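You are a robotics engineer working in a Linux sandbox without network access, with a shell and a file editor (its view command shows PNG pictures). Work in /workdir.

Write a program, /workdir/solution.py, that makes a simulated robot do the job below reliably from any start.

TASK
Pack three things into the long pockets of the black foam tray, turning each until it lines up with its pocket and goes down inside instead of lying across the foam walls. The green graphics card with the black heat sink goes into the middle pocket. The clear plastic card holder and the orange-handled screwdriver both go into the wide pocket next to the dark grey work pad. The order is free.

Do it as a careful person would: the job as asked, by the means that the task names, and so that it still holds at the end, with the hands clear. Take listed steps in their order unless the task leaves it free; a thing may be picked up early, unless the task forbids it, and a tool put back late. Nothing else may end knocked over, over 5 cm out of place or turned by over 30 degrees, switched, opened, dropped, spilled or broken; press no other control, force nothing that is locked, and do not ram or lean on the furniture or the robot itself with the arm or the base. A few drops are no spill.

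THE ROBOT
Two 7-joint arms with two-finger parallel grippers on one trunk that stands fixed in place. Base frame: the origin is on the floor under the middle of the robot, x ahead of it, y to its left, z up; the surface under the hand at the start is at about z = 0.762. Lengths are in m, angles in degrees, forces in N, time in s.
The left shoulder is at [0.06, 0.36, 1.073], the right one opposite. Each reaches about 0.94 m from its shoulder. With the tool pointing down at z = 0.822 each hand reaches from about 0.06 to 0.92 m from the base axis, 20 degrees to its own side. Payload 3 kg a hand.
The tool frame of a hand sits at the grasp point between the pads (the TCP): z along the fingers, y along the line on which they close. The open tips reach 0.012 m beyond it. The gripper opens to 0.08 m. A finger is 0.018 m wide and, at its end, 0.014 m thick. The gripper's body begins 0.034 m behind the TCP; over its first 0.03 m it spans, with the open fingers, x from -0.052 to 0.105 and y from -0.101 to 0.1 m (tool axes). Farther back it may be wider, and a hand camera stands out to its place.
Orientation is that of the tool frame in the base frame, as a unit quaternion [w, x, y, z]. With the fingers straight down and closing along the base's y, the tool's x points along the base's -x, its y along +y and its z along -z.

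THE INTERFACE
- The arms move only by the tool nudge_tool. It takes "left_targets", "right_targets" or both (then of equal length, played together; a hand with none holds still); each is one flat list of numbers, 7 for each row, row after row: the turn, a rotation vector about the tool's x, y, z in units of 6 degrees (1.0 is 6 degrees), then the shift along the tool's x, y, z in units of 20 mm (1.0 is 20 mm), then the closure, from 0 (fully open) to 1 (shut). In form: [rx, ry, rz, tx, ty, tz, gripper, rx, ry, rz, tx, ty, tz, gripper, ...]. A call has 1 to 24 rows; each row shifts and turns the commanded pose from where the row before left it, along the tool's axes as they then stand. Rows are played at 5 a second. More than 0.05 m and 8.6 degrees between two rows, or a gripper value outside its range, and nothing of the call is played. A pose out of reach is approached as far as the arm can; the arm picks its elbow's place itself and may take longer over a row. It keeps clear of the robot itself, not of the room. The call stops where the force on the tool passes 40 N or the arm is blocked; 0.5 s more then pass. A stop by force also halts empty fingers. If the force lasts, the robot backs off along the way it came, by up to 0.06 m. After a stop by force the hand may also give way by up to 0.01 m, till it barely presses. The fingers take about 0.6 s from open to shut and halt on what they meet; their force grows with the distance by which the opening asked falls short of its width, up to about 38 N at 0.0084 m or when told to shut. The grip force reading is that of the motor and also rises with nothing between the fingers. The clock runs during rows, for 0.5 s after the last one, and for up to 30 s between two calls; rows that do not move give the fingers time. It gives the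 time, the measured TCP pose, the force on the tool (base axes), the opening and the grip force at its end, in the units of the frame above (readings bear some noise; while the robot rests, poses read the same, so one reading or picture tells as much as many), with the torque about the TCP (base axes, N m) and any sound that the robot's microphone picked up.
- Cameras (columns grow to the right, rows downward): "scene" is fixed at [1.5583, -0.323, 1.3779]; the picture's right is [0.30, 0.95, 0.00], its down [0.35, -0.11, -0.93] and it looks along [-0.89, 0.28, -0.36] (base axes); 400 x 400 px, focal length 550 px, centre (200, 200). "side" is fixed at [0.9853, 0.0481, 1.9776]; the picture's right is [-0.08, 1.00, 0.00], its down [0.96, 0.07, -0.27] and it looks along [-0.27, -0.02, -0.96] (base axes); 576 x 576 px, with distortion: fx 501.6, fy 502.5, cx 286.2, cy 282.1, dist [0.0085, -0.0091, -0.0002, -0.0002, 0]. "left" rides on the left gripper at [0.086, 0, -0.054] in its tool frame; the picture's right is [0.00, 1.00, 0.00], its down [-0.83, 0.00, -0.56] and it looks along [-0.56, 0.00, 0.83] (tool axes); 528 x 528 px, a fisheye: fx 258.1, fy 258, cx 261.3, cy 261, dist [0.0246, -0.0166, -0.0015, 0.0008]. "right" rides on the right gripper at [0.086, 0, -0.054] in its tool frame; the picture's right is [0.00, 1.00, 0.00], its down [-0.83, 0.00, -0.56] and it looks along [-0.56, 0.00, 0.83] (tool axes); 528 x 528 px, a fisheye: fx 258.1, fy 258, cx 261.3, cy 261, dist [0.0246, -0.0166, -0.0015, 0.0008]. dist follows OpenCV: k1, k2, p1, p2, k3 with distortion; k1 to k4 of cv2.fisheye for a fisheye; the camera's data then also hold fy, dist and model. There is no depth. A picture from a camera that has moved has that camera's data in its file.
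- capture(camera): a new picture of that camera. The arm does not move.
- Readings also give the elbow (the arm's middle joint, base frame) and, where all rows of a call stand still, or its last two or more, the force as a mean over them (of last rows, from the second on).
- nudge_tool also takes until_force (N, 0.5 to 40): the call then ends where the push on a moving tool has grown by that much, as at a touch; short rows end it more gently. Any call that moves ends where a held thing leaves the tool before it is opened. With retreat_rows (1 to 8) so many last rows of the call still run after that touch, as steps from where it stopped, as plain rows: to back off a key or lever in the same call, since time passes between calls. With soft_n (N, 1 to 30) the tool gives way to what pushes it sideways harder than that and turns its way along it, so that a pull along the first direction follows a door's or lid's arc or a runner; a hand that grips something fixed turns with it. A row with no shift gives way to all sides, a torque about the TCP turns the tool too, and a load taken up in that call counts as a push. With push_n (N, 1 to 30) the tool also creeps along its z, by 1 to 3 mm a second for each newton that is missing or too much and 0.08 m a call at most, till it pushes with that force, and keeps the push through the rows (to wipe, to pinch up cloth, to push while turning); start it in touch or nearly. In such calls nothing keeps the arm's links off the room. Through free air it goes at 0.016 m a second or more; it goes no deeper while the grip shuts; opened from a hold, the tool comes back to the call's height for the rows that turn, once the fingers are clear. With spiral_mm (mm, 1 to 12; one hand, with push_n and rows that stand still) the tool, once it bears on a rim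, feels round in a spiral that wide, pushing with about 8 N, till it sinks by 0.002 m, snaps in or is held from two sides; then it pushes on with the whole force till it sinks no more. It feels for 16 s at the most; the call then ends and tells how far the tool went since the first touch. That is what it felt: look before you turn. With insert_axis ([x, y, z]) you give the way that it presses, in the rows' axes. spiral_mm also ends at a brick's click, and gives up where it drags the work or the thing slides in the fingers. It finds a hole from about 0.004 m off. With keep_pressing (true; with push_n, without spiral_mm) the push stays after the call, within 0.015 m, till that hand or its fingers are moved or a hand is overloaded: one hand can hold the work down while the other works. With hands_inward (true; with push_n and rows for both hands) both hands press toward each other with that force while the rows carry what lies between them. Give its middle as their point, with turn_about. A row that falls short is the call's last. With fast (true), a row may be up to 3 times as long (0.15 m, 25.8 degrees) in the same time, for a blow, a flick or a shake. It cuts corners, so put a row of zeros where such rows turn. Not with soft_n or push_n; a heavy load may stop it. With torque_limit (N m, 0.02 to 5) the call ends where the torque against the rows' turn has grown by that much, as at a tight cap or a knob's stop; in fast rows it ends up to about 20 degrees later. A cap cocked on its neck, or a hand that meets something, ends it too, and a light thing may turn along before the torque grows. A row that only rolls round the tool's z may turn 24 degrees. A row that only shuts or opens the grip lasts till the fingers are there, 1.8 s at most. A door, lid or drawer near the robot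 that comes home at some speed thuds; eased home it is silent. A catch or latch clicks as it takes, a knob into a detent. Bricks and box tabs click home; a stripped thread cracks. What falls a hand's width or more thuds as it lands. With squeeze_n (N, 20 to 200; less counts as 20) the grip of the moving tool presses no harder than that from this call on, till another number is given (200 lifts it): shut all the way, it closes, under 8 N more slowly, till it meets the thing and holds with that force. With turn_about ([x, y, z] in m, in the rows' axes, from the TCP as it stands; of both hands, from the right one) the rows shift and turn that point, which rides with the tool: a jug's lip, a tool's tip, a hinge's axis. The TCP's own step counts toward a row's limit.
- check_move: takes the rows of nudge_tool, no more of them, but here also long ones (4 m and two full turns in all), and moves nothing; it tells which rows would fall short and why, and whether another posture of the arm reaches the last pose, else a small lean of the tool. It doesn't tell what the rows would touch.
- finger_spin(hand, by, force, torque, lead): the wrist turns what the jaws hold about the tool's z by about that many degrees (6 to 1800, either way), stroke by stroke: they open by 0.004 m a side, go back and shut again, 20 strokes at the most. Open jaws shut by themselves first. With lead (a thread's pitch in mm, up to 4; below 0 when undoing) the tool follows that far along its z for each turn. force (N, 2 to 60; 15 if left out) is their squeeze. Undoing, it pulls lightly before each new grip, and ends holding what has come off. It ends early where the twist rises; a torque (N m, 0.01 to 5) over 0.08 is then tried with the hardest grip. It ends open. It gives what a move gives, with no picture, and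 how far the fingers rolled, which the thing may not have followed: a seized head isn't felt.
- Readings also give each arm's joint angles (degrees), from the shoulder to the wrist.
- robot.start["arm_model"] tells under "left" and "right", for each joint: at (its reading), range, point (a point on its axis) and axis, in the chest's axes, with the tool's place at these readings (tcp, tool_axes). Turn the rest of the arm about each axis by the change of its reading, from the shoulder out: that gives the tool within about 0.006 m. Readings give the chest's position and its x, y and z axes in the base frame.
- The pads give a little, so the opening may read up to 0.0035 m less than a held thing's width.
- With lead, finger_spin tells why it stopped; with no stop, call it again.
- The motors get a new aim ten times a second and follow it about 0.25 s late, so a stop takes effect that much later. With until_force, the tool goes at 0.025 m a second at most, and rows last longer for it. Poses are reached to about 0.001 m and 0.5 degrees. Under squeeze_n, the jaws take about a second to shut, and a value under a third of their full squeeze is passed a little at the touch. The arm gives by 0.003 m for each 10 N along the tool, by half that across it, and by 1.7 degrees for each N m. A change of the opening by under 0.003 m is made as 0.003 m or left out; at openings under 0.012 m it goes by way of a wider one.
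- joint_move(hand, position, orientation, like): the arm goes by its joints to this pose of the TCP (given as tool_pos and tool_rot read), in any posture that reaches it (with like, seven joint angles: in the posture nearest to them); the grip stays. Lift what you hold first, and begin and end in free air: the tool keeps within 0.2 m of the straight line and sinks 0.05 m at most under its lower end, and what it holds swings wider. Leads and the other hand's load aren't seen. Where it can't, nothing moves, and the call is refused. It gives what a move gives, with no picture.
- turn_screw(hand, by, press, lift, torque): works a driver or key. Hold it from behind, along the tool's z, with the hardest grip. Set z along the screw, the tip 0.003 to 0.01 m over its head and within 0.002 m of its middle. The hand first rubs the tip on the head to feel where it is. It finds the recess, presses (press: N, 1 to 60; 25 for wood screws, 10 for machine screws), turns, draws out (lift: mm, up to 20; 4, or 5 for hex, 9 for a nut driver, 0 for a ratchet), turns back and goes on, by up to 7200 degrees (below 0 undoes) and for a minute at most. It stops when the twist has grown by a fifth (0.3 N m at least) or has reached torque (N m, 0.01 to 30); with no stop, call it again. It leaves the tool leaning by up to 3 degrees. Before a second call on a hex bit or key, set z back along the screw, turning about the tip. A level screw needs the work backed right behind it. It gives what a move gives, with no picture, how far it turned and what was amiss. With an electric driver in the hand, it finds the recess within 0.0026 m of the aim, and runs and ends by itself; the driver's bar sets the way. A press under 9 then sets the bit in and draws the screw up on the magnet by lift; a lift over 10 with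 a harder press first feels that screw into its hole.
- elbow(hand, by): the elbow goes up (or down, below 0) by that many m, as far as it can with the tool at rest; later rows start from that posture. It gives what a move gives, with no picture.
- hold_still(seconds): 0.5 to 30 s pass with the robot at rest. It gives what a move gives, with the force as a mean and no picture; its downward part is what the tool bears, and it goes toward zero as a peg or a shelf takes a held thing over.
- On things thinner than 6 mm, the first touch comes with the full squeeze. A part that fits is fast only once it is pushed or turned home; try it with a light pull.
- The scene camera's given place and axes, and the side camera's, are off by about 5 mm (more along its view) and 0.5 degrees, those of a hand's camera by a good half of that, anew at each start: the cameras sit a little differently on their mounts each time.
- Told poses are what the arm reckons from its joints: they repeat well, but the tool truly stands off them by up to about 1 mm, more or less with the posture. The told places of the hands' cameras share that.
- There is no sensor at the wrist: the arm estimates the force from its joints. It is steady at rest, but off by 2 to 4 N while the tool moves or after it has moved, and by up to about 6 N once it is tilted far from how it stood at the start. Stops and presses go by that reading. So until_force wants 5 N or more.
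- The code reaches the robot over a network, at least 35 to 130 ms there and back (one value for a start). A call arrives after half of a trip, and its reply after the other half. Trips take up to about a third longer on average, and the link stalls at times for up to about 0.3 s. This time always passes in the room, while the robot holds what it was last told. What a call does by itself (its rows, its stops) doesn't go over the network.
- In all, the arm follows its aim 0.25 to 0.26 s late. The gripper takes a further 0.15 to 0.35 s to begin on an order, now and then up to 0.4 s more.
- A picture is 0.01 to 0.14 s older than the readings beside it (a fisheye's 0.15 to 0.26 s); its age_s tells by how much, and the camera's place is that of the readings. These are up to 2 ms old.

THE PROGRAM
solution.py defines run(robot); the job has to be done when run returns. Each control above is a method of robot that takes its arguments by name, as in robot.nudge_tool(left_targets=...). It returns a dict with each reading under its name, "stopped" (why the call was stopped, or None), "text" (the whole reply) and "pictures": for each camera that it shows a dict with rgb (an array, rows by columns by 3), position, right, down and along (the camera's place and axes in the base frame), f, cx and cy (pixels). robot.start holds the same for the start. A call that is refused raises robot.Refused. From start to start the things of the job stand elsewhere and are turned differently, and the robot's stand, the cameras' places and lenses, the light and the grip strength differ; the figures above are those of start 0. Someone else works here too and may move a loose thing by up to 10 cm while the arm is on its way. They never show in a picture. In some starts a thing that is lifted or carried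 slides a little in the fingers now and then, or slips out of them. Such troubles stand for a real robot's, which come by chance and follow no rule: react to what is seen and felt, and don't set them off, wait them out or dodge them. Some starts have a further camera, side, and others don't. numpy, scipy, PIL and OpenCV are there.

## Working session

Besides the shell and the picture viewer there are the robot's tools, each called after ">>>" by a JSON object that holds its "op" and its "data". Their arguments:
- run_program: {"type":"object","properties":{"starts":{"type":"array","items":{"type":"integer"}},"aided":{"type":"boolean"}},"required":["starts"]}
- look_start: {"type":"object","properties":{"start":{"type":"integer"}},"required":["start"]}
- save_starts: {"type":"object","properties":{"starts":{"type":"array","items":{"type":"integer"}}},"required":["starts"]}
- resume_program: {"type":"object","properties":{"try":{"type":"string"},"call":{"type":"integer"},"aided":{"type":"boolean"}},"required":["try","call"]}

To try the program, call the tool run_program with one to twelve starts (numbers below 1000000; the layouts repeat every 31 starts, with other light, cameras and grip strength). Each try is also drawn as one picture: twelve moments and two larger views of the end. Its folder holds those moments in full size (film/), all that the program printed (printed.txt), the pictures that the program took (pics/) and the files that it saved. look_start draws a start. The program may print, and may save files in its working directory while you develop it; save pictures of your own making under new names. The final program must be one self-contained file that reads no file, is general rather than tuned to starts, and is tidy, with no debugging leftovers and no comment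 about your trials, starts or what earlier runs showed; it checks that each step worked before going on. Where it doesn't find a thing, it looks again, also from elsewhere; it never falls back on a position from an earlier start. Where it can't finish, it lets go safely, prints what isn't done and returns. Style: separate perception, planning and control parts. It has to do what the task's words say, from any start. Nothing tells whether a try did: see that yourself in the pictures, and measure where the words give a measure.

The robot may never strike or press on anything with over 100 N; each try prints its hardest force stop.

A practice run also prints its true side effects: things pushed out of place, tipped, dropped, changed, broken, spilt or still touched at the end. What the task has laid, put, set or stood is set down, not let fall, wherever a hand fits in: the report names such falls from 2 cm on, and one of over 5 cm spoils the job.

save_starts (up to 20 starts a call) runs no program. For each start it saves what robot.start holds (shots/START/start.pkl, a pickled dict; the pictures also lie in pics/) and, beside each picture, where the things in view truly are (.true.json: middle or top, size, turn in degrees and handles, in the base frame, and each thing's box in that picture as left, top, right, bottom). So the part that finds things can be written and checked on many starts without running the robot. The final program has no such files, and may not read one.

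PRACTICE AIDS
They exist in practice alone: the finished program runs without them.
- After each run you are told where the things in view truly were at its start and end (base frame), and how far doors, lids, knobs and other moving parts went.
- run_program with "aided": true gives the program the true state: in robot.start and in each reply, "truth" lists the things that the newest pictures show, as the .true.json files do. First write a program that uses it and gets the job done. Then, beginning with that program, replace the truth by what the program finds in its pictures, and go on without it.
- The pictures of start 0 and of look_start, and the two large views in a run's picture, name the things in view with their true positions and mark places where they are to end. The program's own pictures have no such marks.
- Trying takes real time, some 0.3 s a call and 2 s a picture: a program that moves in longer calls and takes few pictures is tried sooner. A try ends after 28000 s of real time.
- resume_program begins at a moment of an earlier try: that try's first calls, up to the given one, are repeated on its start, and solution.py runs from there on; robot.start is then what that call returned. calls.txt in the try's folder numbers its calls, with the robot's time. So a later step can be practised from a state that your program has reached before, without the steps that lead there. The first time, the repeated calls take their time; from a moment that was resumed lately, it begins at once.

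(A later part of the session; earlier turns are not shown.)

>>> {"op": "run_program", "data": {"starts": [13,15,16,18,19,20,22,23,24,25], "aided": true}}

```text
start 13: the program ran to its end; ended at 239 s after 95 calls; force stops 0; side effects: none; picture: runs/010_start13/film.png
truly, at the start (base frame, m): graphics card middle [0.618, 0.092, 0.77], turned -135.0 degrees; foam tray cable pocket top [0.781, -0.423, 0.777], turned -135.0 degrees; cross screwdriver middle [0.904, -0.164, 0.871], turned -47.0 degrees; foam tray screw pocket top [0.882, -0.322, 0.777], turned -135.0 degrees; clear card holder middle [0.772, 0.212, 0.784], turned 77.0 degrees; side panel middle [0.634, -0.464, 0.935], turned 45.0 degrees; wide drive power plug middle [0.678, -0.342, 0.78], turned 52.0 degrees; card slot cover middle [0.93, -0.017, 0.921], turned -132.0 degrees
truly, at the end (base frame, m): graphics card middle [0.646, -0.296, 0.788], turned 138.0 degrees; foam tray cable pocket top [0.781, -0.423, 0.777], turned -135.0 degrees; cross screwdriver middle [0.823, -0.215, 0.795], turned -44.0 degrees; foam tray screw pocket top [0.882, -0.322, 0.777], turned -135.0 degrees; clear card holder middle [0.84, -0.296, 0.803], turned -138.0 degrees; side panel middle [0.634, -0.464, 0.935], turned 45.0 degrees
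truly, parts that move: fan rotor turns from 0 (shut) to 360 (open) degrees: -0 at the start, -0 to -0 on the way, -0 at the end; processor fan rotor turns from 0 (shut) to 360 (open) degrees: -0 at the start, -0 to -0 on the way, -0 at the end; power supply fan rotor turns from 0 (shut) to 360 (open) degrees: 0 at the start, 0 to 0 on the way, 0 at the end
All three things are packed.
time 238.8 calls 95 cpu 48

start 15: the program ran to its end; ended at 233 s after 94 calls; force stops 0; side effects: none; picture: runs/010_start15/film.png
truly, at the start (base frame, m): graphics card middle [0.654, 0.128, 0.77], turned -135.0 degrees; foam tray cable pocket top [0.816, -0.388, 0.777], turned -135.0 degrees; cross screwdriver middle [0.94, -0.128, 0.871], turned -47.0 degrees; foam tray screw pocket top [0.918, -0.286, 0.777], turned -135.0 degrees; clear card holder middle [0.84, 0.235, 0.784], turned -128.0 degrees; side panel middle [0.67, -0.429, 0.935], turned 45.0 degrees; card slot cover middle [0.965, 0.019, 0.921], turned -132.0 degrees; wide drive power plug middle [0.713, -0.306, 0.78], turned 52.0 degrees
truly, at the end (base frame, m): graphics card middle [0.679, -0.259, 0.788], turned 138.0 degrees; foam tray cable pocket top [0.816, -0.388, 0.777], turned -135.0 degrees; cross screwdriver middle [0.816, -0.196, 0.789], turned -56.0 degrees; foam tray screw pocket top [0.918, -0.286, 0.777], turned -135.0 degrees; clear card holder middle [0.867, -0.237, 0.809], turned -135.0 degrees; side panel middle [0.67, -0.429, 0.935], turned 45.0 degrees
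truly, parts that move: fan rotor turns from 0 (shut) to 360 (open) degrees: -0 at the start, -0 to -0 on the way, -0 at the end; processor fan rotor turns from 0 (shut) to 360 (open) degrees: -0 at the start, -0 to -0 on the way, -0 at the end; power supply fan rotor turns from 0 (shut) to 360 (open) degrees: 0 at the start, 0 to 0 on the way, 0 at the end
All three things are packed.
time 232.7 calls 94 cpu 48

start 16: the program ran to its end; ended at 246 s after 98 calls; force stops 0; side effects: none; picture: runs/010_start16/film.png
truly, at the start (base frame, m): graphics card middle [0.654, 0.128, 0.77], turned -135.0 degrees; foam tray cable pocket top [0.816, -0.388, 0.777], turned -135.0 degrees; cross screwdriver middle [0.94, -0.128, 0.871], turned -47.0 degrees; foam tray screw pocket top [0.918, -0.286, 0.777], turned -135.0 degrees; clear card holder middle [0.855, 0.271, 0.784], turned 17.0 degrees; side panel middle [0.67, -0.429, 0.935], turned 45.0 degrees; wide drive power plug middle [0.713, -0.306, 0.78], turned 52.0 degrees; drive power cable middle [0.765, -0.354, 0.779]; data plug middle [0.779, -0.294, 0.78], turned 50.0 degrees; narrow supply plug middle [0.817, -0.363, 0.78], turned -46.0 degrees; data plug middle [0.845, -0.401, 0.78], turned -10.0 degrees; data cable middle [0.852, -0.406, 0.779]
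truly, at the end (base frame, m): graphics card middle [0.682, -0.259, 0.788], turned 136.0 degrees; foam tray cable pocket top [0.816, -0.388, 0.777], turned -135.0 degrees; cross screwdriver middle [0.827, -0.186, 0.79], turned -43.0 degrees; foam tray screw pocket top [0.918, -0.286, 0.777], turned -135.0 degrees; clear card holder middle [0.867, -0.247, 0.809], turned -135.0 degrees; side panel middle [0.67, -0.429, 0.935], turned 45.0 degrees
truly, parts that move: fan rotor turns from 0 (shut) to 360 (open) degrees: -0 at the start, -0 to -0 on the way, -0 at the end; processor fan rotor turns from 0 (shut) to 360 (open) degrees: -0 at the start, -0 to -0 on the way, -0 at the end; power supply fan rotor turns from 0 (shut) to 360 (open) degrees: 0 at the start, 0 to 0 on the way, 0 at the end
All three things are packed.
time 245.6 calls 98 cpu 49

start 18: the program ran to its end; ended at 175 s after 70 calls; force stops 0; side effects: none; picture: runs/010_start18/film.png
truly, at the start (base frame, m): graphics card middle [0.654, 0.057, 0.77], turned -135.0 degrees; foam tray cable pocket top [0.816, -0.459, 0.777], turned -135.0 degrees; cross screwdriver middle [0.94, -0.199, 0.871], turned -47.0 degrees; foam tray screw pocket top [0.918, -0.357, 0.777], turned -135.0 degrees; clear card holder middle [0.802, 0.079, 0.784], turned -136.0 degrees; side panel middle [0.67, -0.499, 0.935], turned 45.0 degrees; wide drive power plug middle [0.713, -0.377, 0.78], turned 52.0 degrees
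truly, at the end (base frame, m): graphics card middle [0.681, -0.329, 0.788], turned 137.0 degrees; foam tray cable pocket top [0.816, -0.459, 0.777], turned -135.0 degrees; cross screwdriver middle [0.857, -0.244, 0.793], turned -42.0 degrees; foam tray screw pocket top [0.918, -0.357, 0.777], turned -135.0 degrees; clear card holder middle [0.87, -0.321, 0.803], turned -135.0 degrees; side panel middle [0.67, -0.499, 0.935], turned 45.0 degrees
truly, parts that move: fan rotor turns from 0 (shut) to 360 (open) degrees: -0 at the start, -0 to -0 on the way, -0 at the end; processor fan rotor turns from 0 (shut) to 360 (open) degrees: -0 at the start, -0 to -0 on the way, -0 at the end
All three things are packed.
time 175.3 calls 70 cpu 35

start 19: the program ran to its end; ended at 248 s after 100 calls; force stops 0; side effects: none; picture: runs/010_start19/film.png
truly, at the start (base frame, m): graphics card middle [0.618, 0.092, 0.77], turned -135.0 degrees; foam tray cable pocket top [0.781, -0.423, 0.777], turned -135.0 degrees; cross screwdriver middle [0.904, -0.164, 0.871], turned -47.0 degrees; foam tray screw pocket top [0.883, -0.322, 0.777], turned -135.0 degrees; clear card holder middle [0.816, 0.159, 0.784], turned -104.0 degrees; side panel middle [0.634, -0.464, 0.935], turned 45.0 degrees; card slot cover middle [0.93, -0.017, 0.921], turned -132.0 degrees; wide drive power plug middle [0.678, -0.341, 0.78], turned 52.0 degrees; data plug middle [0.744, -0.33, 0.78], turned 50.0 degrees; drive power cable middle [0.73, -0.389, 0.779]
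truly, at the end (base frame, m): graphics card middle [0.649, -0.291, 0.788], turned 138.0 degrees; foam tray cable pocket top [0.781, -0.423, 0.777], turned -135.0 degrees; cross screwdriver middle [0.825, -0.212, 0.794], turned -41.0 degrees; foam tray screw pocket top [0.883, -0.322, 0.777], turned -135.0 degrees; clear card holder middle [0.809, -0.25, 0.806], turned 44.0 degrees; side panel middle [0.634, -0.464, 0.935], turned 45.0 degrees
truly, parts that move: fan rotor turns from 0 (shut) to 360 (open) degrees: -0 at the start, -0 to -0 on the way, -0 at the end; processor fan rotor turns from 0 (shut) to 360 (open) degrees: -0 at the start, -0 to -0 on the way, -0 at the end; power supply fan rotor turns from 0 (shut) to 360 (open) degrees: 0 at the start, 0 to 0 on the way, 0 at the end
All three things are packed.
time 248.3 calls 100 cpu 52

start 20: the program ran to its end; ended at 231 s after 93 calls; force stops 0; side effects: none; picture: runs/010_start20/film.png
truly, at the start (base frame, m): graphics card middle [0.654, 0.128, 0.77], turned -135.0 degrees; foam tray cable pocket top [0.816, -0.388, 0.777], turned -135.0 degrees; cross screwdriver middle [0.94, -0.128, 0.871], turned -47.0 degrees; foam tray screw pocket top [0.918, -0.286, 0.777], turned -135.0 degrees; clear card holder middle [0.753, 0.226, 0.784], turned -55.0 degrees; side panel middle [0.67, -0.429, 0.935], turned 45.0 degrees; wide drive power plug middle [0.713, -0.306, 0.78], turned 52.0 degrees; data plug middle [0.779, -0.294, 0.78], turned 50.0 degrees; drive power cable middle [0.765, -0.354, 0.779]; narrow supply plug middle [0.817, -0.363, 0.78], turned -46.0 degrees; fan plug middle [0.843, -0.17, 0.78], turned 42.0 degrees; card slot cover middle [0.965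, 0.019, 0.921], turned -132.0 degrees; data plug middle [0.845, -0.401, 0.78], turned -10.0 degrees
truly, at the end (base frame, m): graphics card middle [0.679, -0.262, 0.788], turned 137.0 degrees; foam tray cable pocket top [0.816, -0.388, 0.777], turned -135.0 degrees; cross screwdriver middle [0.843, -0.174, 0.789], turned -44.0 degrees; foam tray screw pocket top [0.918, -0.286, 0.777], turned -135.0 degrees; clear card holder middle [0.811, -0.197, 0.808], turned 46.0 degrees; side panel middle [0.67, -0.429, 0.935], turned 45.0 degrees
truly, parts that move: fan rotor turns from 0 (shut) to 360 (open) degrees: -0 at the start, -0 to -0 on the way, -0 at the end; processor fan rotor turns from 0 (shut) to 360 (open) degrees: -0 at the start, -0 to -0 on the way, -0 at the end
All three things are packed.
time 230.7 calls 93 cpu 46

start 22: the program ran to its end; ended at 334 s after 135 calls; force stops 0; side effects: none; picture: runs/010_start22/film.png
truly, at the start (base frame, m): graphics card middle [0.618, 0.163, 0.77], turned -135.0 degrees; foam tray cable pocket top [0.781, -0.352, 0.777], turned -135.0 degrees; cross screwdriver middle [0.904, -0.093, 0.871], turned -47.0 degrees; foam tray screw pocket top [0.883, -0.251, 0.777], turned -135.0 degrees; clear card holder middle [0.845, 0.292, 0.784], turned 26.0 degrees; side panel middle [0.634, -0.393, 0.935], turned 45.0 degrees; card slot cover middle [0.93, 0.054, 0.921], turned -132.0 degrees; wide drive power plug middle [0.678, -0.271, 0.78], turned 52.0 degrees
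truly, at the end (base frame, m): graphics card middle [0.648, -0.222, 0.788], turned 140.0 degrees; foam tray cable pocket top [0.781, -0.352, 0.777], turned -135.0 degrees; cross screwdriver middle [0.793, -0.14, 0.791], turned -31.0 degrees; foam tray screw pocket top [0.883, -0.251, 0.777], turned -135.0 degrees; clear card holder middle [0.827, -0.199, 0.803], turned 50.0 degrees; side panel middle [0.634, -0.393, 0.935], turned 45.0 degrees
truly, parts that move: fan rotor turns from 0 (shut) to 360 (open) degrees: -0 at the start, -0 to -0 on the way, -0 at the end; processor fan rotor turns from 0 (shut) to 360 (open) degrees: -0 at the start, -0 to -0 on the way, -0 at the end; power supply fan rotor turns from 0 (shut) to 360 (open) degrees: 0 at the start, 0 to 0 on the way, 0 at the end
Trouble with the graphics card: it is caught on something.
   stop c75: in row 12 (left hand): the held thing left the tool; the commanded pose  F [-0.5, -0.8, -0.6] w 0.0356 z 0.8306
Trouble with the card holder: it does not sit in the fingers as it should.
   stop c90: in row 9 (left hand): the held thing left the tool; the commanded pose i F [0.3, 0.1, -0.3] w 0.0 z 0.8389
Trouble with the card holder: it has left the fingers.
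   stop c107: in row 6 (right hand): the held thing left the tool; the commanded pose  F [-1.1, 3.2, 0.1] w 0.0 z 0.9126
Trouble with the card holder: it has left the fingers.
All three things are packed.
time 334.0 calls 135 cpu 75

start 23: the program ran to its end; ended at 236 s after 91 calls; force stops 0; side effects: none; picture: runs/010_start23/film.png
truly, at the start (base frame, m): graphics card middle [0.654, 0.128, 0.77], turned -135.0 degrees; foam tray cable pocket top [0.816, -0.388, 0.777], turned -135.0 degrees; cross screwdriver middle [0.94, -0.128, 0.871], turned -47.0 degrees; foam tray screw pocket top [0.918, -0.286, 0.777], turned -135.0 degrees; clear card holder middle [0.788, 0.211, 0.784], turned 88.0 degrees; side panel middle [0.67, -0.429, 0.935], turned 45.0 degrees; wide drive power plug middle [0.713, -0.306, 0.78], turned 52.0 degrees
truly, at the end (base frame, m): graphics card middle [0.678, -0.26, 0.788], turned 135.0 degrees; foam tray cable pocket top [0.816, -0.388, 0.777], turned -135.0 degrees; cross screwdriver middle [0.849, -0.171, 0.791], turned -39.0 degrees; foam tray screw pocket top [0.918, -0.286, 0.777], turned -135.0 degrees; clear card holder middle [0.823, -0.201, 0.806], turned 49.0 degrees; side panel middle [0.67, -0.429, 0.935], turned 45.0 degrees
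truly, parts that move: fan rotor turns from 0 (shut) to 360 (open) degrees: -0 at the start, -0 to -0 on the way, -0 at the end; processor fan rotor turns from 0 (shut) to 360 (open) degrees: -0 at the start, -0 to -0 on the way, -0 at the end; power supply fan rotor turns from 0 (shut) to 360 (open) degrees: 0 at the start, 0 to 0 on the way, 0 at the end
All three things are packed.
time 236.4 calls 91 cpu 47

start 24: the program ran to its end; ended at 138 s after 71 calls; force stops 1, the hardest at 40 N; side effects: none; picture: runs/010_start24/film.png
truly, at the start (base frame, m): graphics card middle [0.689, 0.092, 0.77], turned -135.0 degrees; foam tray cable pocket top [0.852, -0.423, 0.777], turned -135.0 degrees; cross screwdriver middle [0.975, -0.164, 0.871], turned -47.0 degrees; foam tray screw pocket top [0.953, -0.322, 0.777], turned -135.0 degrees; clear card holder middle [0.801, 0.216, 0.784], turned 21.0 degrees; side panel middle [0.705, -0.464, 0.935], turned 45.0 degrees
truly, at the end (base frame, m): graphics card middle [0.715, -0.294, 0.788], turned 136.0 degrees; foam tray cable pocket top [0.852, -0.423, 0.777], turned -135.0 degrees; cross screwdriver middle [0.975, -0.164, 0.871], turned -47.0 degrees; foam tray screw pocket top [0.953, -0.322, 0.777], turned -135.0 degrees; clear card holder middle [0.801, 0.216, 0.784], turned 21.0 degrees; wide drive power plug middle [0.749, -0.342, 0.78], turned 52.0 degrees; data plug middle [0.814, -0.33, 0.78], turned 50.0 degrees; drive power cable middle [0.8, -0.39, 0.779]; fan plug middle [0.878, -0.205, 0.78], turned 42.0 degrees; narrow supply plug middle [0.853, -0.398, 0.78], turned -46.0 degrees; side panel middle [0.705, -0.464, 0.935], turned 45.0 degrees; data plug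 middle [0.881, -0.436, 0.78], turned -10.0 degrees; fan lead middle [0.95, -0.277, 0.778]; data cable middle [0.888, -0.441, 0.779]; fan rotor middle [1.009, -0.375, 0.791], turned to -0.0 degrees (shut 0.0, open 360.0); case fan middle [1.009, -0.375, 0.789], turned -135.0 degrees
truly, parts that move: fan rotor turns from 0 (shut) to 360 (open) degrees: -0 at the start, -0 to -0 on the way, -0 at the end; processor fan rotor turns from 0 (shut) to 360 (open) degrees: -0 at the start, -0 to -0 on the way, -0 at the end
   stop c23: in row 1 (right hand): the force on the tool passed its limit at 40 N (t F [1.2, 2.0, 2.0] w 0.0585 z 0.8374
Trouble with the screwdriver: the right hand has touched something on its way.
The screwdriver is not to be found.
Trouble with the card holder: the right hand has touched something on its way.
The card holder is not to be found.
Stopped: the right hand has touched something on its way.
Could not draw back: the right hand has touched something on its way.
Not packed: screwdriver, card holder.
time 137.7 calls 71 cpu 32

start 25: the program ran to its end; ended at 284 s after 105 calls; force stops 0; side effects: none; picture: runs/010_start25/film.png
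truly, at the start (base frame, m): graphics card middle [0.689, 0.092, 0.77], turned -135.0 degrees; foam tray cable pocket top [0.852, -0.423, 0.777], turned -135.0 degrees; cross screwdriver middle [0.975, -0.164, 0.871], turned -47.0 degrees; foam tray screw pocket top [0.953, -0.322, 0.777], turned -135.0 degrees; clear card holder middle [0.766, 0.239, 0.784], turned -131.0 degrees; side panel middle [0.705, -0.464, 0.935], turned 45.0 degrees; wide drive power plug middle [0.749, -0.341, 0.78], turned 52.0 degrees
truly, at the end (base frame, m): graphics card middle [0.717, -0.294, 0.788], turned 134.0 degrees; foam tray cable pocket top [0.852, -0.423, 0.777], turned -135.0 degrees; cross screwdriver middle [0.896, -0.213, 0.794], turned -41.0 degrees; foam tray screw pocket top [0.953, -0.322, 0.777], turned -135.0 degrees; clear card holder middle [0.849, -0.224, 0.806], turned 48.0 degrees; side panel middle [0.705, -0.464, 0.935], turned 45.0 degrees
truly, parts that move: fan rotor turns from 0 (shut) to 360 (open) degrees: -0 at the start, -0 to -0 on the way, -0 at the end; processor fan rotor turns from 0 (shut) to 360 (open) degrees: -0 at the start, -0 to -0 on the way, -0 at the end; power supply fan rotor turns from 0 (shut) to 360 (open) degrees: 0 at the start, 0 to 0 on the way, 0 at the end
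Trouble with the screwdriver: no hand can take it as it lies.
Trouble with the screwdriver: no hand can take it as it lies.
Trouble with the screwdriver: no hand can take it as it lies.
All three things are packed.
time 284.4 calls 105 cpu 47
```

```bash
cd /workdir; cut -c1-250 runs/010_start24/trace.txt | sed -n 8,60p; echo; sed -n 18,30p runs/010_start24/calls.txt | cut -c1-420
```

```text
[22s c4] sight: graphics card False [-213.1, 104.5, 762.0] ypr[0.0, 0.0, 0.0] [0.19, 0.18, 0.19, 0.17, 0.16, 0.18, 0.2, 0.2, 0.0, 0.0] (0.4)
[22s c4] sight: screwdriver True [105.2, 124.7, 879.7] ypr[-13.0, -4.8, 0.0] [0.79, 0.42, 0.79, 0.52, 0.53, 0.79, 0.85, 0.85, 0.78, 0.85] (0.4)
[22s c4] sight: card holder False [-221.8, 268.6, 766.7] ypr[156.7, -1.6, -4.2] [0.12, 0.11, 0.19, 0.19, 0.16, 0.12, 0.09, 0.1, 0.1, 0.08, 0.06, 0.07, 0.2, 0.2, 0.0, 0.0] (0.6)
[22s c4] plan_transfer: right cost 3.8 grasp [45.0, -3.0, 17.2] ypr[0.0, 0.0, 0.0] open 0.062 spot None (1.6)
[29s c7] look: #1 right tool [-165.5, 103.1, 839.0] ypr[-0.3, -0.3, 0.0] q [31.0, 61.0, 2.0, 58.0, -2.0, 62.0, 79.0] (0.0)
[29s c7] sight: graphics card True [-210.3, 104.9, 762.0] ypr[-0.0, 0.0, 0.0] [0.6, 0.6, 0.6, 0.34, 0.19, 0.21, 0.6, 0.6, 0.6, 0.6] (0.5)
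[29s c7] plan_transfer: right cost 2.3 grasp [45.0, -3.0, 17.2] ypr[0.0, 0.0, 0.0] open 0.062 spot None (0.0)
[35s c9] creep: short 0.3 F [-0.9, -0.2, 1.2] (0.0)
[36s c10] grip: True w 0.0456 (0.0)
[40s c12] look: #2 right tool [-164.1, 101.7, 838.7] ypr[0.2, -0.1, 0.2] q [31.0, 60.0, 2.0, 58.0, -2.0, 61.0, 78.0] (0.0)
[40s c12] check_held: graphics card change [0.3, -0.4, 1.0] ypr[0.0, -0.0, 0.0] [0.49, 0.47, 0.46] w 0.0456 (0.2)
[53s] elbow right pred [-17.0, 34.0, 27.0, 95.0, -1.0, 65.0, -128.0] real [-18.0, 34.0, 28.0, 94.0, -3.0, 65.0, -128.0] sw 15 -> [-7.0, 32.0, 15.0, 94.0, 5.0, 65.0, -133.0] sw 8 dt 1.1 moved 0.6
[54s c18] look: #3 right tool [48.0, -144.8, 929.5] ypr[-178.7, -16.5, -0.3] q [-7.0, 32.0, 15.0, 94.0, 5.0, 65.0, -133.0] (0.0)
[54s c18] check_held: graphics card change [-0.3, -0.2, 0.6] ypr[0.0, -6.7, 0.0] [0.58, 0.54, 0.55] w 0.0456 (0.2)
[54s c18] tray_offset: None (0.1)
[60s c21] plan_descent: cost 1.8 thing [81.9, -146.9, 801.2] ypr[-178.9, -16.5, 2.6] tool [43.9, -144.4, 832.0] ypr[-178.6, -9.8, 2.5] swing 0 (0.0)
   stop c22: in row 24 (right hand): the force on the tool changed by as much as was  F [0.0, 1.5, 2.3] w 0.0456 z 0.8368
[66s c22] creep: short 4.7 F [0.0, 1.5, 2.3] (0.0)
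   stop c23: in row 1 (right hand): the force on the tool passed its limit at 40 N (t F [1.2, 2.0, 2.0] w 0.0585 z 0.8374
   stop c24: in row 4 (right hand): the force on the tool changed by as much as was a F [-1.7, 0.8, 1.6] w 0.0588 z 0.8379
   stop c25: in row 4 (right hand): the force on the tool changed by as much as was a F [-0.7, 1.3, 0.7] w 0.0592 z 0.8381
[70s c25] creep: short 92.5 F [-0.7, 1.3, 0.7] (0.0)
[75s c27] look: #4 right tool [43.0, -148.7, 838.1] ypr[-178.4, -9.9, 2.9] q [-4.0, 38.0, 12.0, 99.0, -2.0, 52.0, -128.0] (0.0)
[75s c27] sight: graphics card True [82.9, -149.8, 778.4] ypr[-178.4, 0.2, -2.1] [0.5, 0.5, 0.38, 0.5, 0.5, 0.5, 0.6, 0.6, 0.5, 0.6, 0.6] (0.7)
[75s c27] plan_transfer: right cost 11.0 grasp [-32.0, 0.0, 3.0] ypr[-179.2, 28.0, -22.8] open 0.043 spot None (2.2)
   stop c28: in row 3 (right hand): the force on the tool changed by as much as was a F [-4.1, -0.1, 1.1] w 0.0592 z 0.8381
   stop c29: in row 3 (right hand): the force on the tool changed by as much as was a F [-4.4, -0.1, 0.1] w 0.0592 z 0.8381
[81s c29] creep: short 188.5 F [-4.4, -0.1, 0.1] (0.0)
Trouble with the screwdriver: the right hand has touched something on its way.
   stop c30: in row 3 (right hand): the force on the tool changed by as much as was a F [-4.5, -0.2, -1.3] w 0.0592 z 0.8381
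   stop c31: in row 3 (right hand): the force on the tool changed by as much as was a F [-4.6, -0.2, -1.3] w 0.0592 z 0.8381
[83s c31] creep: short 47.5 F [-4.6, -0.2, -1.3] (0.0)
   stop c32: in row 3 (right hand): the force on the tool changed by as much as was a F [-5.8, -0.5, -0.6] w 0.0592 z 0.8381
   stop c33: in row 3 (right hand): the force on the tool changed by as much as was a F [-6.1, -0.7, -0.6] w 0.0592 z 0.8381
[86s c33] creep: short 180.8 F [-6.1, -0.7, -0.6] (0.0)
   stop c34: in row 3 (right hand): the force on the tool changed by as much as was a F [-5.6, -0.4, -0.7] w 0.0592 z 0.8381
   stop c35: in row 3 (right hand): the force on the tool changed by as much as was a F [-6.6, -0.6, -0.8] w 0.0592 z 0.8381
[88s c35] creep: short 180.8 F [-6.6, -0.6, -0.8] (0.0)
   stop c36: in row 3 (right hand): the force on the tool changed by as much as was a F [-6.8, -0.5, -1.3] w 0.0592 z 0.8381
   stop c37: in row 3 (right hand): the force on the tool changed by as much as was a F [-6.1, -0.3, -1.2] w 0.0592 z 0.8381
[91s c37] creep: short 286.8 F [-6.1, -0.3, -1.2] (0.0)
   stop c38: in row 3 (right hand): the force on the tool changed by as much as was a F [-6.5, -0.4, -1.5] w 0.0592 z 0.8381
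   stop c39: in row 3 (right hand): the force on the tool changed by as much as was a F [-7.2, -0.6, -1.8] w 0.0592 z 0.8381
[94s c39] creep: short 321.9 F [-7.2, -0.6, -1.8] (0.0)
   stop c40: in row 3 (right hand): the force on the tool changed by as much as was a F [-7.3, -0.5, -1.8] w 0.0592 z 0.8381
   stop c41: in row 3 (right hand): the force on the tool changed by as much as was a F [-6.5, -0.3, -1.7] w 0.0592 z 0.8381
[96s c41] creep: short 224.5 F [-6.5, -0.3, -1.7] (0.0)
   stop c42: in row 3 (right hand): the force on the tool changed by as much as was a F [-7.4, -0.6, -1.8] w 0.0592 z 0.8381
   stop c43: in row 3 (right hand): the force on the tool changed by as much as was a F [-7.4, -0.7, -1.9] w 0.0592 z 0.8381
[99s c43] creep: short 224.7 F [-7.4, -0.7, -1.9] (0.0)
   stop c44: in row 3 (right hand): the force on the tool changed by as much as was a F [-7.5, -0.6, -1.7] w 0.0592 z 0.8381
   stop c45: in row 3 (right hand): the force on the tool changed by as much as was a F [-6.6, -0.5, -1.5] w 0.0592 z 0.8381
[102s c45] creep: short 321.9 F [-6.6, -0.5, -1.5] (0.0)

18 54.2 s capture
19 56.6 s nudge_tool
20 58.0 s nudge_tool
21 60.0 s nudge_tool
22 65.7 s nudge_tool
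23 67.0 s nudge_tool
24 68.3 s nudge_tool
25 69.7 s nudge_tool
26 75.3 s nudge_tool
27 75.3 s capture
28 79.7 s nudge_tool
29 80.8 s nudge_tool
30 82.0 s nudge_tool
```

```bash
cd /workdir; cut -c1-230 runs/010_start22/trace.txt | sed -n '9,24p;55,125p'
```

```text
[24s c5] sight: screwdriver True [108.7, 132.6, 873.1] ypr[-2.2, 2.5, 0.0] [0.79, 0.79, 0.53, 0.5, 0.42, 0.79, 0.8, 0.8, 0.79, 0.79] (0.4)
[24s c5] sight: card holder False [-144.1, 347.7, 768.7] ypr[163.8, -3.6, -3.0] [0.11, 0.11, 0.07, 0.09, 0.11, 0.02, 0.14, 0.14, 0.14, 0.06, 0.08, 0.06, 0.11, 0.11, 0.0, 0.0] (0.6)
[24s c5] plan_transfer: right cost 3.9 grasp [45.0, -3.0, 17.2] ypr[0.0, 0.0, 0.0] open 0.062 spot None (2.7)
[33s c8] look: #1 right tool [-168.1, 100.4, 839.8] ypr[-0.3, 0.0, -0.1] q [35.0, 55.0, 8.0, 68.0, -8.0, 58.0, 88.0] (0.0)
[33s c8] sight: graphics card True [-210.9, 106.1, 762.0] ypr[0.1, 0.0, 0.0] [0.6, 0.22, 0.6, 0.17, 0.6, 0.6, 0.6, 0.6, 0.6, 0.6] (0.6)
[33s c8] plan_transfer: right cost 2.5 grasp [45.0, -3.0, 17.2] ypr[0.0, 0.0, 0.0] open 0.062 spot None (0.3)
[38s c10] creep: short 0.6 F [0.2, 1.4, 2.6] (0.0)
[40s c11] grip: True w 0.0456 (0.0)
   stop c12: in row 13 (right hand): the force on the tool changed by as much as was  F [-1.7, 0.9, -2.0] w 0.0456 z 0.8285
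[43s c12] creep: short 10.7 F [-1.7, 0.9, -2.0] (0.0)
Trouble with the graphics card: it is caught on something.
   stop c13: in row 21 (right hand): the force on the tool changed by as much as was  F [-1.9, 0.8, 2.0] w 0.0456 z 0.7795
[48s c13] creep: short 3.9 F [-1.9, 0.8, 2.0] (0.0)
[52s c15] creep: short 0.5 F [0.5, -0.9, -1.9] (0.0)
[55s c18] look: #2 right tool [-227.8, 102.5, 948.0] ypr[15.0, -0.0, -0.0] q [38.0, 47.0, 10.0, 66.0, -8.0, 67.0, 78.0] (0.0)
[55s c18] sight: graphics card True [-210.2, 106.9, 762.0] ypr[0.6, 0.0, 0.0] [0.58, 0.58, 0.22, 0.59, 0.23, 0.15, 0.58, 0.58, 0.58, 0.58] (0.7)
[145s c59] check_held: screwdriver change [-1.4, 0.4, 5.2] ypr[0.0, 3.7, -0.1] [0.6, 0.67, 0.55] w 0.0305 (0.2)
[145s c59] tray_offset: [0.0, 1.8, 0.0] ypr[0.0, 0.0, 0.0] sc 0.58 (0.0)
[147s c60] plan_descent: cost 1.1 thing [69.9, -1.1, 812.1] ypr[-1.2, 9.9, 0.1] tool [31.1, 0.2, 827.1] ypr[179.6, 5.1, -0.3] swing 20 (0.0)
[155s c62] creep: short 1.0 F [-1.9, 0.4, -1.8] (0.0)
[161s c64] creep: short 1.2 F [-2.0, 0.0, -2.6] (0.0)
[162s c66] look: #11 right tool [33.0, 3.3, 926.3] ypr[179.6, 5.0, -0.3] q [17.0, 37.0, 8.0, 88.0, -12.0, 54.0, -104.0] (0.0)
[162s c66] sight: screwdriver True [67.1, -1.1, 792.6] ypr[12.3, 2.5, -0.0] [0.83, 0.83, 0.72, 0.36, 0.16, 0.72, 0.83, 0.84, 0.8, 0.83, 0.82] (0.5)
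[162s c66] plan_transfer: left cost 7.8 grasp [12.0, 12.0, 15.0] ypr[-180.0, 0.0, 0.0] open 0.068 spot [-197.5, 122.6, 762.0] ypr[160.0, 0.0, 0.0] (4.6)
[180s c71] look: #12 left tool [-154.5, 332.7, 843.8] ypr[-16.2, 3.7, 2.9] q [5.0, 55.0, 3.0, 68.0, -8.0, 57.0, -50.0] (0.0)
[180s c71] sight: card holder True [-141.6, 353.9, 762.0] ypr[161.7, 0.0, 0.0] [0.52, 0.69, 0.7, 0.25, 0.29, 0.53, 0.34, 0.22, 0.24, 0.19, 0.21, 0.19, 0.71, 0.71, 0.69, 0.71] (0.9)
[180s c71] plan_transfer: left cost 6.6 grasp [12.0, 12.0, 15.0] ypr[-180.0, 0.0, 0.0] open 0.068 spot [-197.5, 122.6, 762.0] ypr[160.0, 0.0, 0.0] (0.6)
[187s c73] creep: short 0.6 F [0.3, -0.3, -0.4] (0.0)
[189s c74] grip: True w 0.047 (0.0)
   stop c75: in row 12 (left hand): the held thing left the tool; the commanded pose  F [-0.5, -0.8, -0.6] w 0.0356 z 0.8306
[192s c75] creep: short 6.4 F [-0.5, -0.8, -0.6] (0.0)
[192s c76] look: #13 left tool [-155.4, 346.3, 830.3] ypr[-18.1, 0.2, 0.0] q [1.0, 58.0, 6.0, 63.0, -6.0, 59.0, -56.0] (0.0)
   !! check_held: it does not sit in the fingers as it should
Trouble with the card holder: it does not sit in the fingers as it should.
   stop c77: in row 21 (left hand): the force on the tool changed by as much as was a F [0.3, 0.1, 0.5] w 0.0 z 0.7824
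   !! creep: it has left the fingers
[205s c81] look: #14 left tool [-157.1, 357.8, 948.0] ypr[-14.8, 0.1, 0.1] q [1.0, 52.0, 6.0, 58.0, -5.0, 71.0, -54.0] (0.0)
[205s c81] sight: card holder True [-149.6, 355.0, 762.0] ypr[160.8, 0.0, 0.0] [0.77, 0.53, 0.43, 0.3, 0.33, 0.21, 0.45, 0.3, 0.3, 0.31, 0.24, 0.27, 0.77, 0.54, 0.77, 0.77] (1.1)
[205s c81] plan_transfer: left cost 7.5 grasp [12.0, 12.0, 15.0] ypr[-180.0, 0.0, 0.0] open 0.068 spot [-197.5, 122.6, 762.0] ypr[160.0, 0.0, 0.0] (4.6)
[214s c84] look: #15 left tool [-162.8, 347.2, 836.6] ypr[-19.3, -0.0, -0.2] q [0.0, 56.0, 6.0, 66.0, -6.0, 58.0, -57.0] (0.0)
[214s c84] sight: card holder True [-149.3, 355.5, 762.0] ypr[160.9, 0.0, 0.0] [0.63, 0.47, 0.23, 0.21, 0.28, 0.63, 0.28, 0.26, 0.23, 0.15, 0.18, 0.26, 0.63, 0.63, 0.63, 0.63] (1.1)
[214s c84] plan_transfer: left cost 6.3 grasp [12.0, 12.0, 15.0] ypr[-180.0, 0.0, 0.0] open 0.068 spot [-197.5, 122.6, 762.0] ypr[160.0, 0.0, 0.0] (0.5)
[221s c86] creep: short 0.7 F [0.2, -0.1, 0.7] (0.0)
[222s c87] grip: True w 0.047 (0.0)
[226s c89] look: #16 left tool [-162.9, 348.0, 837.2] ypr[-18.9, 0.2, 0.0] q [0.0, 56.0, 6.0, 66.0, -6.0, 58.0, -57.0] (0.0)
[226s c89] check_held: card holder change [0.6, -0.3, 1.0] ypr[0.0, 1.1, -0.0] [0.1, 0.07, 0.07, 0.47, 0.47, 0.47] w 0.047 (0.2)
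   stop c90: in row 9 (left hand): the held thing left the tool; the commanded pose i F [0.3, 0.1, -0.3] w 0.0 z 0.8389
Trouble with the card holder: it has left the fingers.
[233s c94] look: #17 left tool [-211.1, 143.1, 948.4] ypr[-14.8, 0.0, 0.3] q [6.0, 18.0, 10.0, 113.0, -5.0, 49.0, -40.0] (0.0)
[233s c94] sight: card holder True [-186.9, 184.4, 762.0] ypr[160.2, 0.0, 0.0] [0.71, 0.32, 0.36, 0.48, 0.27, 0.28, 0.25, 0.37, 0.3, 0.22, 0.26, 0.23, 0.71, 0.48, 0.16, 0.22] (1.3)
[233s c94] plan_transfer: right cost 5.6 grasp [-29.0, -8.0, 35.0] ypr[90.0, 16.0, 0.0] open 0.045 spot None (5.0)
[253s] elbow right pred [30.0, 63.0, 18.0, 58.0, -26.0, 47.0, -153.0] real [30.0, 63.0, 18.0, 58.0, -27.0, 47.0, -153.0] sw 16 -> [39.0, 62.0, 3.0, 59.0, -10.0, 45.0, -160.0] sw 3 dt 1.2 moved 0.3
[255s c100] look: #18 right tool [-163.0, 169.7, 854.3] ypr[-109.5, 15.8, 0.3] q [39.0, 62.0, 3.0, 58.0, -10.0, 45.0, -160.0] (0.0)
[255s c100] sight: card holder True [-184.8, 188.2, 762.0] ypr[160.1, 0.0, 0.0] [0.79, 0.54, 0.79, 0.79, 0.32, 0.27, 0.35, 0.34, 0.34, 0.31, 0.31, 0.25, 0.8, 0.8, 0.79, 0.8] (1.3)
[255s c100] plan_transfer: right cost 4.8 grasp [-29.0, -8.0, 35.0] ypr[90.0, 16.0, 0.0] open 0.045 spot None (0.0)
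[262s c102] creep: short 0.8 F [-1.2, 0.5, -2.2] (0.0)
[263s c103] grip: True w 0.0194 (0.0)
[267s c105] look: #19 right tool [-160.0, 173.3, 854.4] ypr[-110.0, 15.9, 0.4] q [38.0, 63.0, 4.0, 56.0, -11.0, 46.0, -159.0] (0.0)
[267s c105] check_held: card holder change [-2.0, -0.0, 0.1] ypr[-0.0, -0.9, -0.0] [0.37, 0.37, 0.32] w 0.0194 (0.2)
   stop c107: in row 6 (right hand): the held thing left the tool; the commanded pose  F [-1.1, 3.2, 0.1] w 0.0 z 0.9126
Trouble with the card holder: it has left the fingers.
[276s c111] look: #20 right tool [-130.7, 122.6, 948.4] ypr[-164.9, -0.0, 0.3] q [39.0, 56.0, -3.0, 50.0, 3.0, 74.0, -114.0] (0.0)
[276s c111] sight: card holder True [-167.6, 132.9, 762.0] ypr[146.4, 0.0, 0.0] [0.74, 0.74, 0.17, 0.17, 0.15, 0.32, 0.32, 0.35, 0.36, 0.31, 0.28, 0.3, 0.75, 0.75, 0.32, 0.32] (1.1)
[276s c111] plan_transfer: right cost 3.8 grasp [-29.0, -8.0, 35.0] ypr[-90.0, -8.0, 0.0] open 0.045 spot None (2.1)
[284s] elbow right pred [56.0, 57.0, -26.0, 69.0, 22.0, 51.0, 18.0] real [55.0, 57.0, -25.0, 69.0, 22.0, 51.0, 18.0] sw 21 -> [53.0, 56.0, -21.0, 69.0, 17.0, 51.0, 20.0] sw 17 dt 1.0 moved 0.4
[287s c115] look: #21 right tool [-143.2, 116.7, 855.9] ypr[56.2, -8.0, 0.2] q [53.0, 56.0, -21.0, 69.0, 17.0, 51.0, 20.0] (0.0)
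[287s c115] sight: card holder True [-169.2, 129.6, 762.0] ypr[146.2, 0.0, 0.0] [0.85, 0.85, 0.36, 0.35, 0.35, 0.27, 0.24, 0.23, 0.27, 0.36, 0.3, 0.3, 0.85, 0.85, 0.85, 0.85] (1.2)
[287s c115] plan_transfer: right cost 2.4 grasp [-29.0, -8.0, 35.0] ypr[-90.0, -8.0, 0.0] open 0.045 spot None (0.1)
[289s] elbow right pred [53.0, 55.0, -21.0, 71.0, 17.0, 50.0, 20.0] real [53.0, 55.0, -21.0, 71.0, 17.0, 50.0, 20.0] sw 17 -> [47.0, 53.0, -12.0, 72.0, 8.0, 49.0, 24.0] sw 10 dt 1.1 moved 0.1
[294s c118] creep: short 0.4 F [-0.1, 0.5, -0.1] (0.0)
[296s c119] grip: True w 0.0194 (0.0)
[299s c121] look: #22 right tool [-144.9, 112.9, 856.0] ypr[56.3, -8.1, 0.0] q [47.0, 54.0, -12.0, 71.0, 7.0, 49.0, 25.0] (0.0)
[299s c121] check_held: card holder change [4.1, -0.6, 2.4] ypr[-0.0, -17.2, -0.0] [0.32, 0.56, 0.56] w 0.0197 (0.2)
[305s c124] look: #23 right tool [226.9, -0.4, 939.3] ypr[92.1, -3.2, -10.1] q [16.0, 53.0, -8.0, 59.0, 0.0, 59.0, -35.0] (0.0)
[305s c124] check_held: card holder change [0.1, -0.1, 0.8] ypr[-0.0, -3.5, 0.0] [0.83, 0.83, 0.83] w 0.0194 (0.1)
[305s c124] tray_offset: None (0.1)
[307s c125] plan_descent: cost 2.1 thing [195.2, -4.9, 796.6] ypr[-178.8, 10.2, -12.4] tool [216.0, -0.1, 840.4] ypr[91.1, 0.2, -10.2] swing 0 (0.0)
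[313s c127] creep: short 1.3 F [-1.5, -0.1, 4.7] (0.0)
[319s c129] creep: short 1.1 F [-2.0, 0.3, -1.7] (0.0)
[321s c131] look: #24 right tool [216.0, -0.0, 938.6] ypr[91.2, 0.1, -10.4] q [19.0, 54.0, -11.0, 57.0, 0.0, 63.0, -34.0] (0.0)
[321s c131] sight: card holder True [193.5, -8.0, 783.5] ypr[-177.2, -1.5, 19.4] [0.5, 0.5, 0.5, 0.46, 0.33, 0.44, 0.39, 0.19, 0.29, 0.39, 0.39, 0.39, 0.7, 0.7, 0.49, 0.7, 0.69] (1.0)
[325s c133] look: #25 right tool [186.4, -81.2, 988.6] ypr[165.2, 0.4, -0.0] q [5.0, 34.0, 6.0, 82.0, -4.0, 64.0, -109.0] (0.0)
[325s c133] sight: graphics card True [78.8, -145.1, 777.0] ypr[-175.0, 0.0, 0.0] [0.57, 0.28, 0.33, 0.18, 0.21, 0.17, 0.58, 0.33, 0.57, 0.57] (0.5)
[325s c133] sight: screwdriver True [63.3, 1.1, 792.6] ypr[13.9, 2.5, -0.0] [0.63, 0.62, 0.63, 0.63, 0.01, 0.36, 0.63, 0.63, 0.63, 0.63] (0.3)
[325s c133] sight: card holder True [193.5, -7.6, 786.2] ypr[-176.3, -4.0, 21.3] [0.54, 0.54, 0.54, 0.55, 0.54, 0.37, 0.48, 0.5, 0.5, 0.34, 0.44, 0.4, 0.76, 0.75, 0.54, 0.76, 0.76] (1.0)
All three things are packed.
time 334.0 calls 135 cpu 75
```

```bash
cd /workdir; cut -c1-230 runs/010_start25/trace.txt | sed -n '20,60p'
```

```text
[72s c23] check_held: graphics card change [-0.7, -0.4, 3.0] ypr[0.0, -3.6, 0.0] [0.55, 0.44, 0.49] w 0.0455 (0.2)
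[72s c23] tray_offset: None (0.1)
[85s c27] plan_descent: cost 2.0 thing [89.5, -149.4, 801.7] ypr[179.2, -16.5, 3.2] tool [71.6, -144.5, 831.0] ypr[179.8, -4.7, 3.1] swing 0 (0.0)
   stop c28: in row 24 (right hand): the force on the tool changed by as much as was  F [-3.3, 0.9, 1.4] w 0.0455 z 0.8358
[91s c28] creep: short 4.6 F [-3.3, 0.9, 1.4] (0.0)
   stop c30: in row 5 (right hand): the force on the tool changed by as much as was a F [-3.5, -2.5, 9.2] w 0.0668 z 0.8436
[102s c31] creep: short 6.3 F [-0.9, -1.3, -1.0] (0.0)
[104s c33] look: #4 right tool [68.2, -142.9, 923.5] ypr[179.9, -5.1, 3.6] q [1.0, 31.0, 6.0, 96.0, -1.0, 59.0, -127.0] (0.0)
[104s c33] sight: graphics card True [80.3, -144.6, 777.0] ypr[179.0, 0.0, 0.0] [0.56, 0.52, 0.16, 0.18, 0.52, 0.52, 0.57, 0.57, 0.55, 0.57, 0.57] (0.7)
[104s c33] plan_transfer: None (2.0)
Trouble with the screwdriver: no hand can take it as it lies.
[120s c38] look: #5 right tool [63.1, -13.3, 1056.4] ypr[90.2, -14.8, 0.2] q [13.0, 32.0, -1.0, 78.0, 10.0, 58.0, -38.0] (0.0)
[120s c38] sight: screwdriver True [110.4, 132.2, 873.1] ypr[-2.8, 2.5, 0.0] [0.87, 0.57, 0.86, 0.52, 0.42, 0.57, 0.88, 0.89, 0.23, 0.24, 0.71] (0.4)
[120s c38] plan_transfer: None (1.9)
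Trouble with the screwdriver: no hand can take it as it lies.
[125s c40] look: #6 right tool [35.9, 57.2, 1089.7] ypr[44.9, -15.1, -0.2] q [27.0, 44.0, -15.0, 55.0, 6.0, 67.0, 17.0] (0.0)
[125s c40] sight: screwdriver True [110.6, 130.9, 873.1] ypr[-2.7, 2.5, 0.0] [0.77, 0.45, 0.42, 0.39, 0.77, 0.51, 0.77, 0.77, 0.77, 0.77] (0.4)
[125s c40] plan_transfer: None (1.9)
Trouble with the screwdriver: no hand can take it as it lies.
[130s c42] look: #7 right tool [78.5, 75.5, 998.8] ypr[60.3, -14.9, -0.0] q [20.0, 58.0, -9.0, 44.0, 8.0, 63.0, -2.0] (0.0)
[130s c42] sight: screwdriver True [108.3, 131.7, 873.1] ypr[-1.9, 2.5, 0.0] [0.76, 0.45, 0.36, 0.4, 0.41, 0.75, 0.78, 0.78, 0.75, 0.78] (0.5)
[130s c42] plan_transfer: right cost 12.2 grasp [-42.0, 0.0, 3.0] ypr[-175.9, 44.4, -11.2] open 0.06 spot None (2.4)
[140s c45] look: #8 right tool [25.7, 119.6, 921.2] ypr[-178.0, 41.7, -11.1] q [30.0, 59.0, -11.0, 59.0, -37.0, 41.0, -90.0] (0.0)
[140s c45] sight: screwdriver True [105.6, 131.0, 873.1] ypr[-2.5, 2.5, 0.0] [0.73, 0.61, 0.46, 0.73, 0.35, 0.36, 0.74, 0.62, 0.72, 0.74] (0.6)
[140s c45] plan_transfer: right cost 9.7 grasp [-42.0, 0.0, 3.0] ypr[-175.9, 44.4, -11.2] open 0.06 spot None (0.6)
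   stop c47: in row 17 (right hand): the force on the tool changed by as much as was  F [-3.9, 0.0, 1.7] w 0.0597 z 0.8808
[147s c47] creep: short 3.2 F [-3.9, 0.0, 1.7] (0.0)
[148s c48] grip: True w 0.031 (0.0)
[152s c50] look: #9 right tool [22.6, 121.0, 920.3] ypr[-178.7, 42.2, -11.3] q [31.0, 60.0, -12.0, 59.0, -38.0, 41.0, -88.0] (0.0)
[152s c50] check_held: screwdriver change [1.4, 0.1, 1.6] ypr[1.6, 2.1, -1.6] [0.58, 0.57, 0.56] w 0.031 (0.2)
[154s c52] look: #10 right tool [49.1, 0.7, 929.1] ypr[-177.6, 31.1, 0.3] q [25.0, 41.0, -8.0, 85.0, -33.0, 44.0, -95.0] (0.0)
[154s c52] check_held: screwdriver change [-0.9, -0.4, -0.3] ypr[0.4, 1.3, -0.4] [0.65, 0.62, 0.67] w 0.031 (0.1)
[154s c52] tray_offset: [0.0, 2.3, 0.0] ypr[0.0, 0.0, 0.0] sc 0.55 (0.1)
[156s c53] plan_descent: cost 1.1 thing [93.2, 0.7, 818.1] ypr[-0.1, 11.8, -0.7] tool [51.5, 0.4, 830.4] ypr[-177.2, 16.9, -0.1] swing 13 (0.0)
[163s c55] creep: short 0.6 F [-2.6, 0.3, -0.9] (0.0)
[170s c57] creep: short 1.0 F [-2.3, -0.9, -0.9] (0.0)
[171s c59] look: #11 right tool [49.1, 0.6, 929.8] ypr[-177.2, 17.0, 0.4] q [15.0, 44.0, 4.0, 77.0, -22.0, 53.0, -108.0] (0.0)
[171s c59] sight: screwdriver True [86.2, 30.9, 792.6] ypr[4.9, 2.5, 0.0] [0.5, 0.4, 0.51, 0.13, 0.51, 0.51, 0.52, 0.51, 0.51, 0.51, 0.52] (0.5)
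[171s c59] plan_transfer: left cost 6.4 grasp [-29.0, -8.0, 35.0] ypr[-90.0, 0.0, 0.0] open 0.045 spot [-229.8, 84.7, 762.0] ypr[-20.0, 0.0, 0.0] (1.9)
[188s c64] look: #12 left tool [-290.5, 251.5, 856.5] ypr[-86.8, -0.2, -0.0] q [8.0, 39.0, 1.0, 94.0, -1.0, 47.0, -123.0] (0.0)
[188s c64] sight: card holder True [-261.3, 264.5, 762.0] ypr[4.1, 0.0, 0.0] [0.87, 0.35, 0.46, 0.43, 0.4, 0.42, 0.38, 0.31, 0.25, 0.33, 0.39, 0.32, 0.88, 0.5, 0.87, 0.88] (1.0)
```

```bash
cd /workdir/dev; python lg.py 10.24:3,4n 10.25:3; python e1.py 10.24 10.25 2>&1 | cut -c1-200 | head -30; ls ../runs/010_start24/film
```

```text
10.24
 0 r tray [ 0.5 -0.8] -0.1       | screw [ -4. -17.  14.] tool [  8. -15. -14.]
 1 r tray [-0.7 -0.4] 0.1        | graph [ 2. -0. -0.] tool [-2. -0.  1.]
 2 r tray [-0.7 -0.4] 0.1        | graph* [ 2. -1. -1.] tool [-2. -1.  1.]
 3 r tray [-0.7 -0.4] 0.1        | graph* [-1. -1.  0.] tool [-1.  1.  0.]
 4 r tray [-0.7 -0.4] 0.1        | graph [ 3. -1. -2.] tool [3. 1. 2.]
10.25
 0 r tray [ 2.2 -0.4] -0.3       | screw [-121.  -81.   66.] tool [138. -46. -67.]
 1 r tray [1.9 0.3] 0.3          | graph [-1. -1. -0.] tool [ 1. -1.  1.]
 2 r tray [1.9 0.3] 0.3          | graph* [-1. -1. -2.] tool [ 1. -1.  2.]
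 3 r tray [1.9 0.3] 0.3          | graph* [-4.  2. -1.] tool [-4. -2.  2.]
 4 r tray [1.9 0.3] 0.3          | graph [-4.  3. -3.] tool [-3. -3.  4.]
 5 r tray [1.9 0.3] 0.3          | screw [ 3.  1. -1.] tool [-1. -3.  1.]
 6 r tray [1.9 0.3] 0.3          | screw [ 3.  0. -1.] tool [-2. -2.  1.]
 7 r tray [1.9 0.3] 0.3          | screw [ 1.  2. -1.] tool [-2.  0.  1.]
 8 r tray [1.9 0.3] 0.3          | screw [-2.  1. -1.] tool [-2. -1. -1.]
 9 r tray [1.9 0.3] 0.3          | screw* [-5.  0.  3.] tool [-2. -2. -6.]
10 r tray [1.9 0.3] 0.3          | screw* [-5.  0.  7.] tool [-0. -0. -8.]
11 r tray [ 1.9 -2. ] 0.3        | screw [-1.  2. -4.] tool [-2. -2.  4.]
12 l tray [ 1.9 -2. ] 0.3        | card  [-1.  3.  0.] tool [ 3. -1. -0.]
13 l tray [ 1.9 -2. ] 0.3        | card * [-1.  2. -0.] tool [ 2. -1.  0.]
14 l tray [ 1.9 -2. ] 0.3        | card  [-1.  3.  0.] tool [ 3. -2.  0.]
15 r tray [ 1.9 -2. ] 0.3        | card  [-5.  0.  0.] tool [-1. -5. -0.]
16 r tray [ 1.9 -2. ] 0.3        | card * [-3. -0. -1.] tool [-1. -3.  1.]
17 r tray [ 1.9 -2. ] 0.3        | card * [-1.  1. -1.] tool [-1.  1.  1.]
18 r tray [ 1.9 -2.2] 0.3        | card  [-1. 13. -3.] tool [-12.   1.   5.]
19 r tray [ 1.9 -2.2] 0.3        | graph [-7.  2. -3.] tool [-8. -0.  3.] | screw [-3. -1. -4.] tool [-2.  2.  4.] | card  [-3.  7. -2.] tool [-4. -6.  2.]
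00_0s.png
01_28s.png
02_40s.png
03_49s.png
04_60s.png
05_75s.png
06_87s.png
07_98s.png
08_109s.png
09_116s.png
10_129s.png
11_138s.png
```

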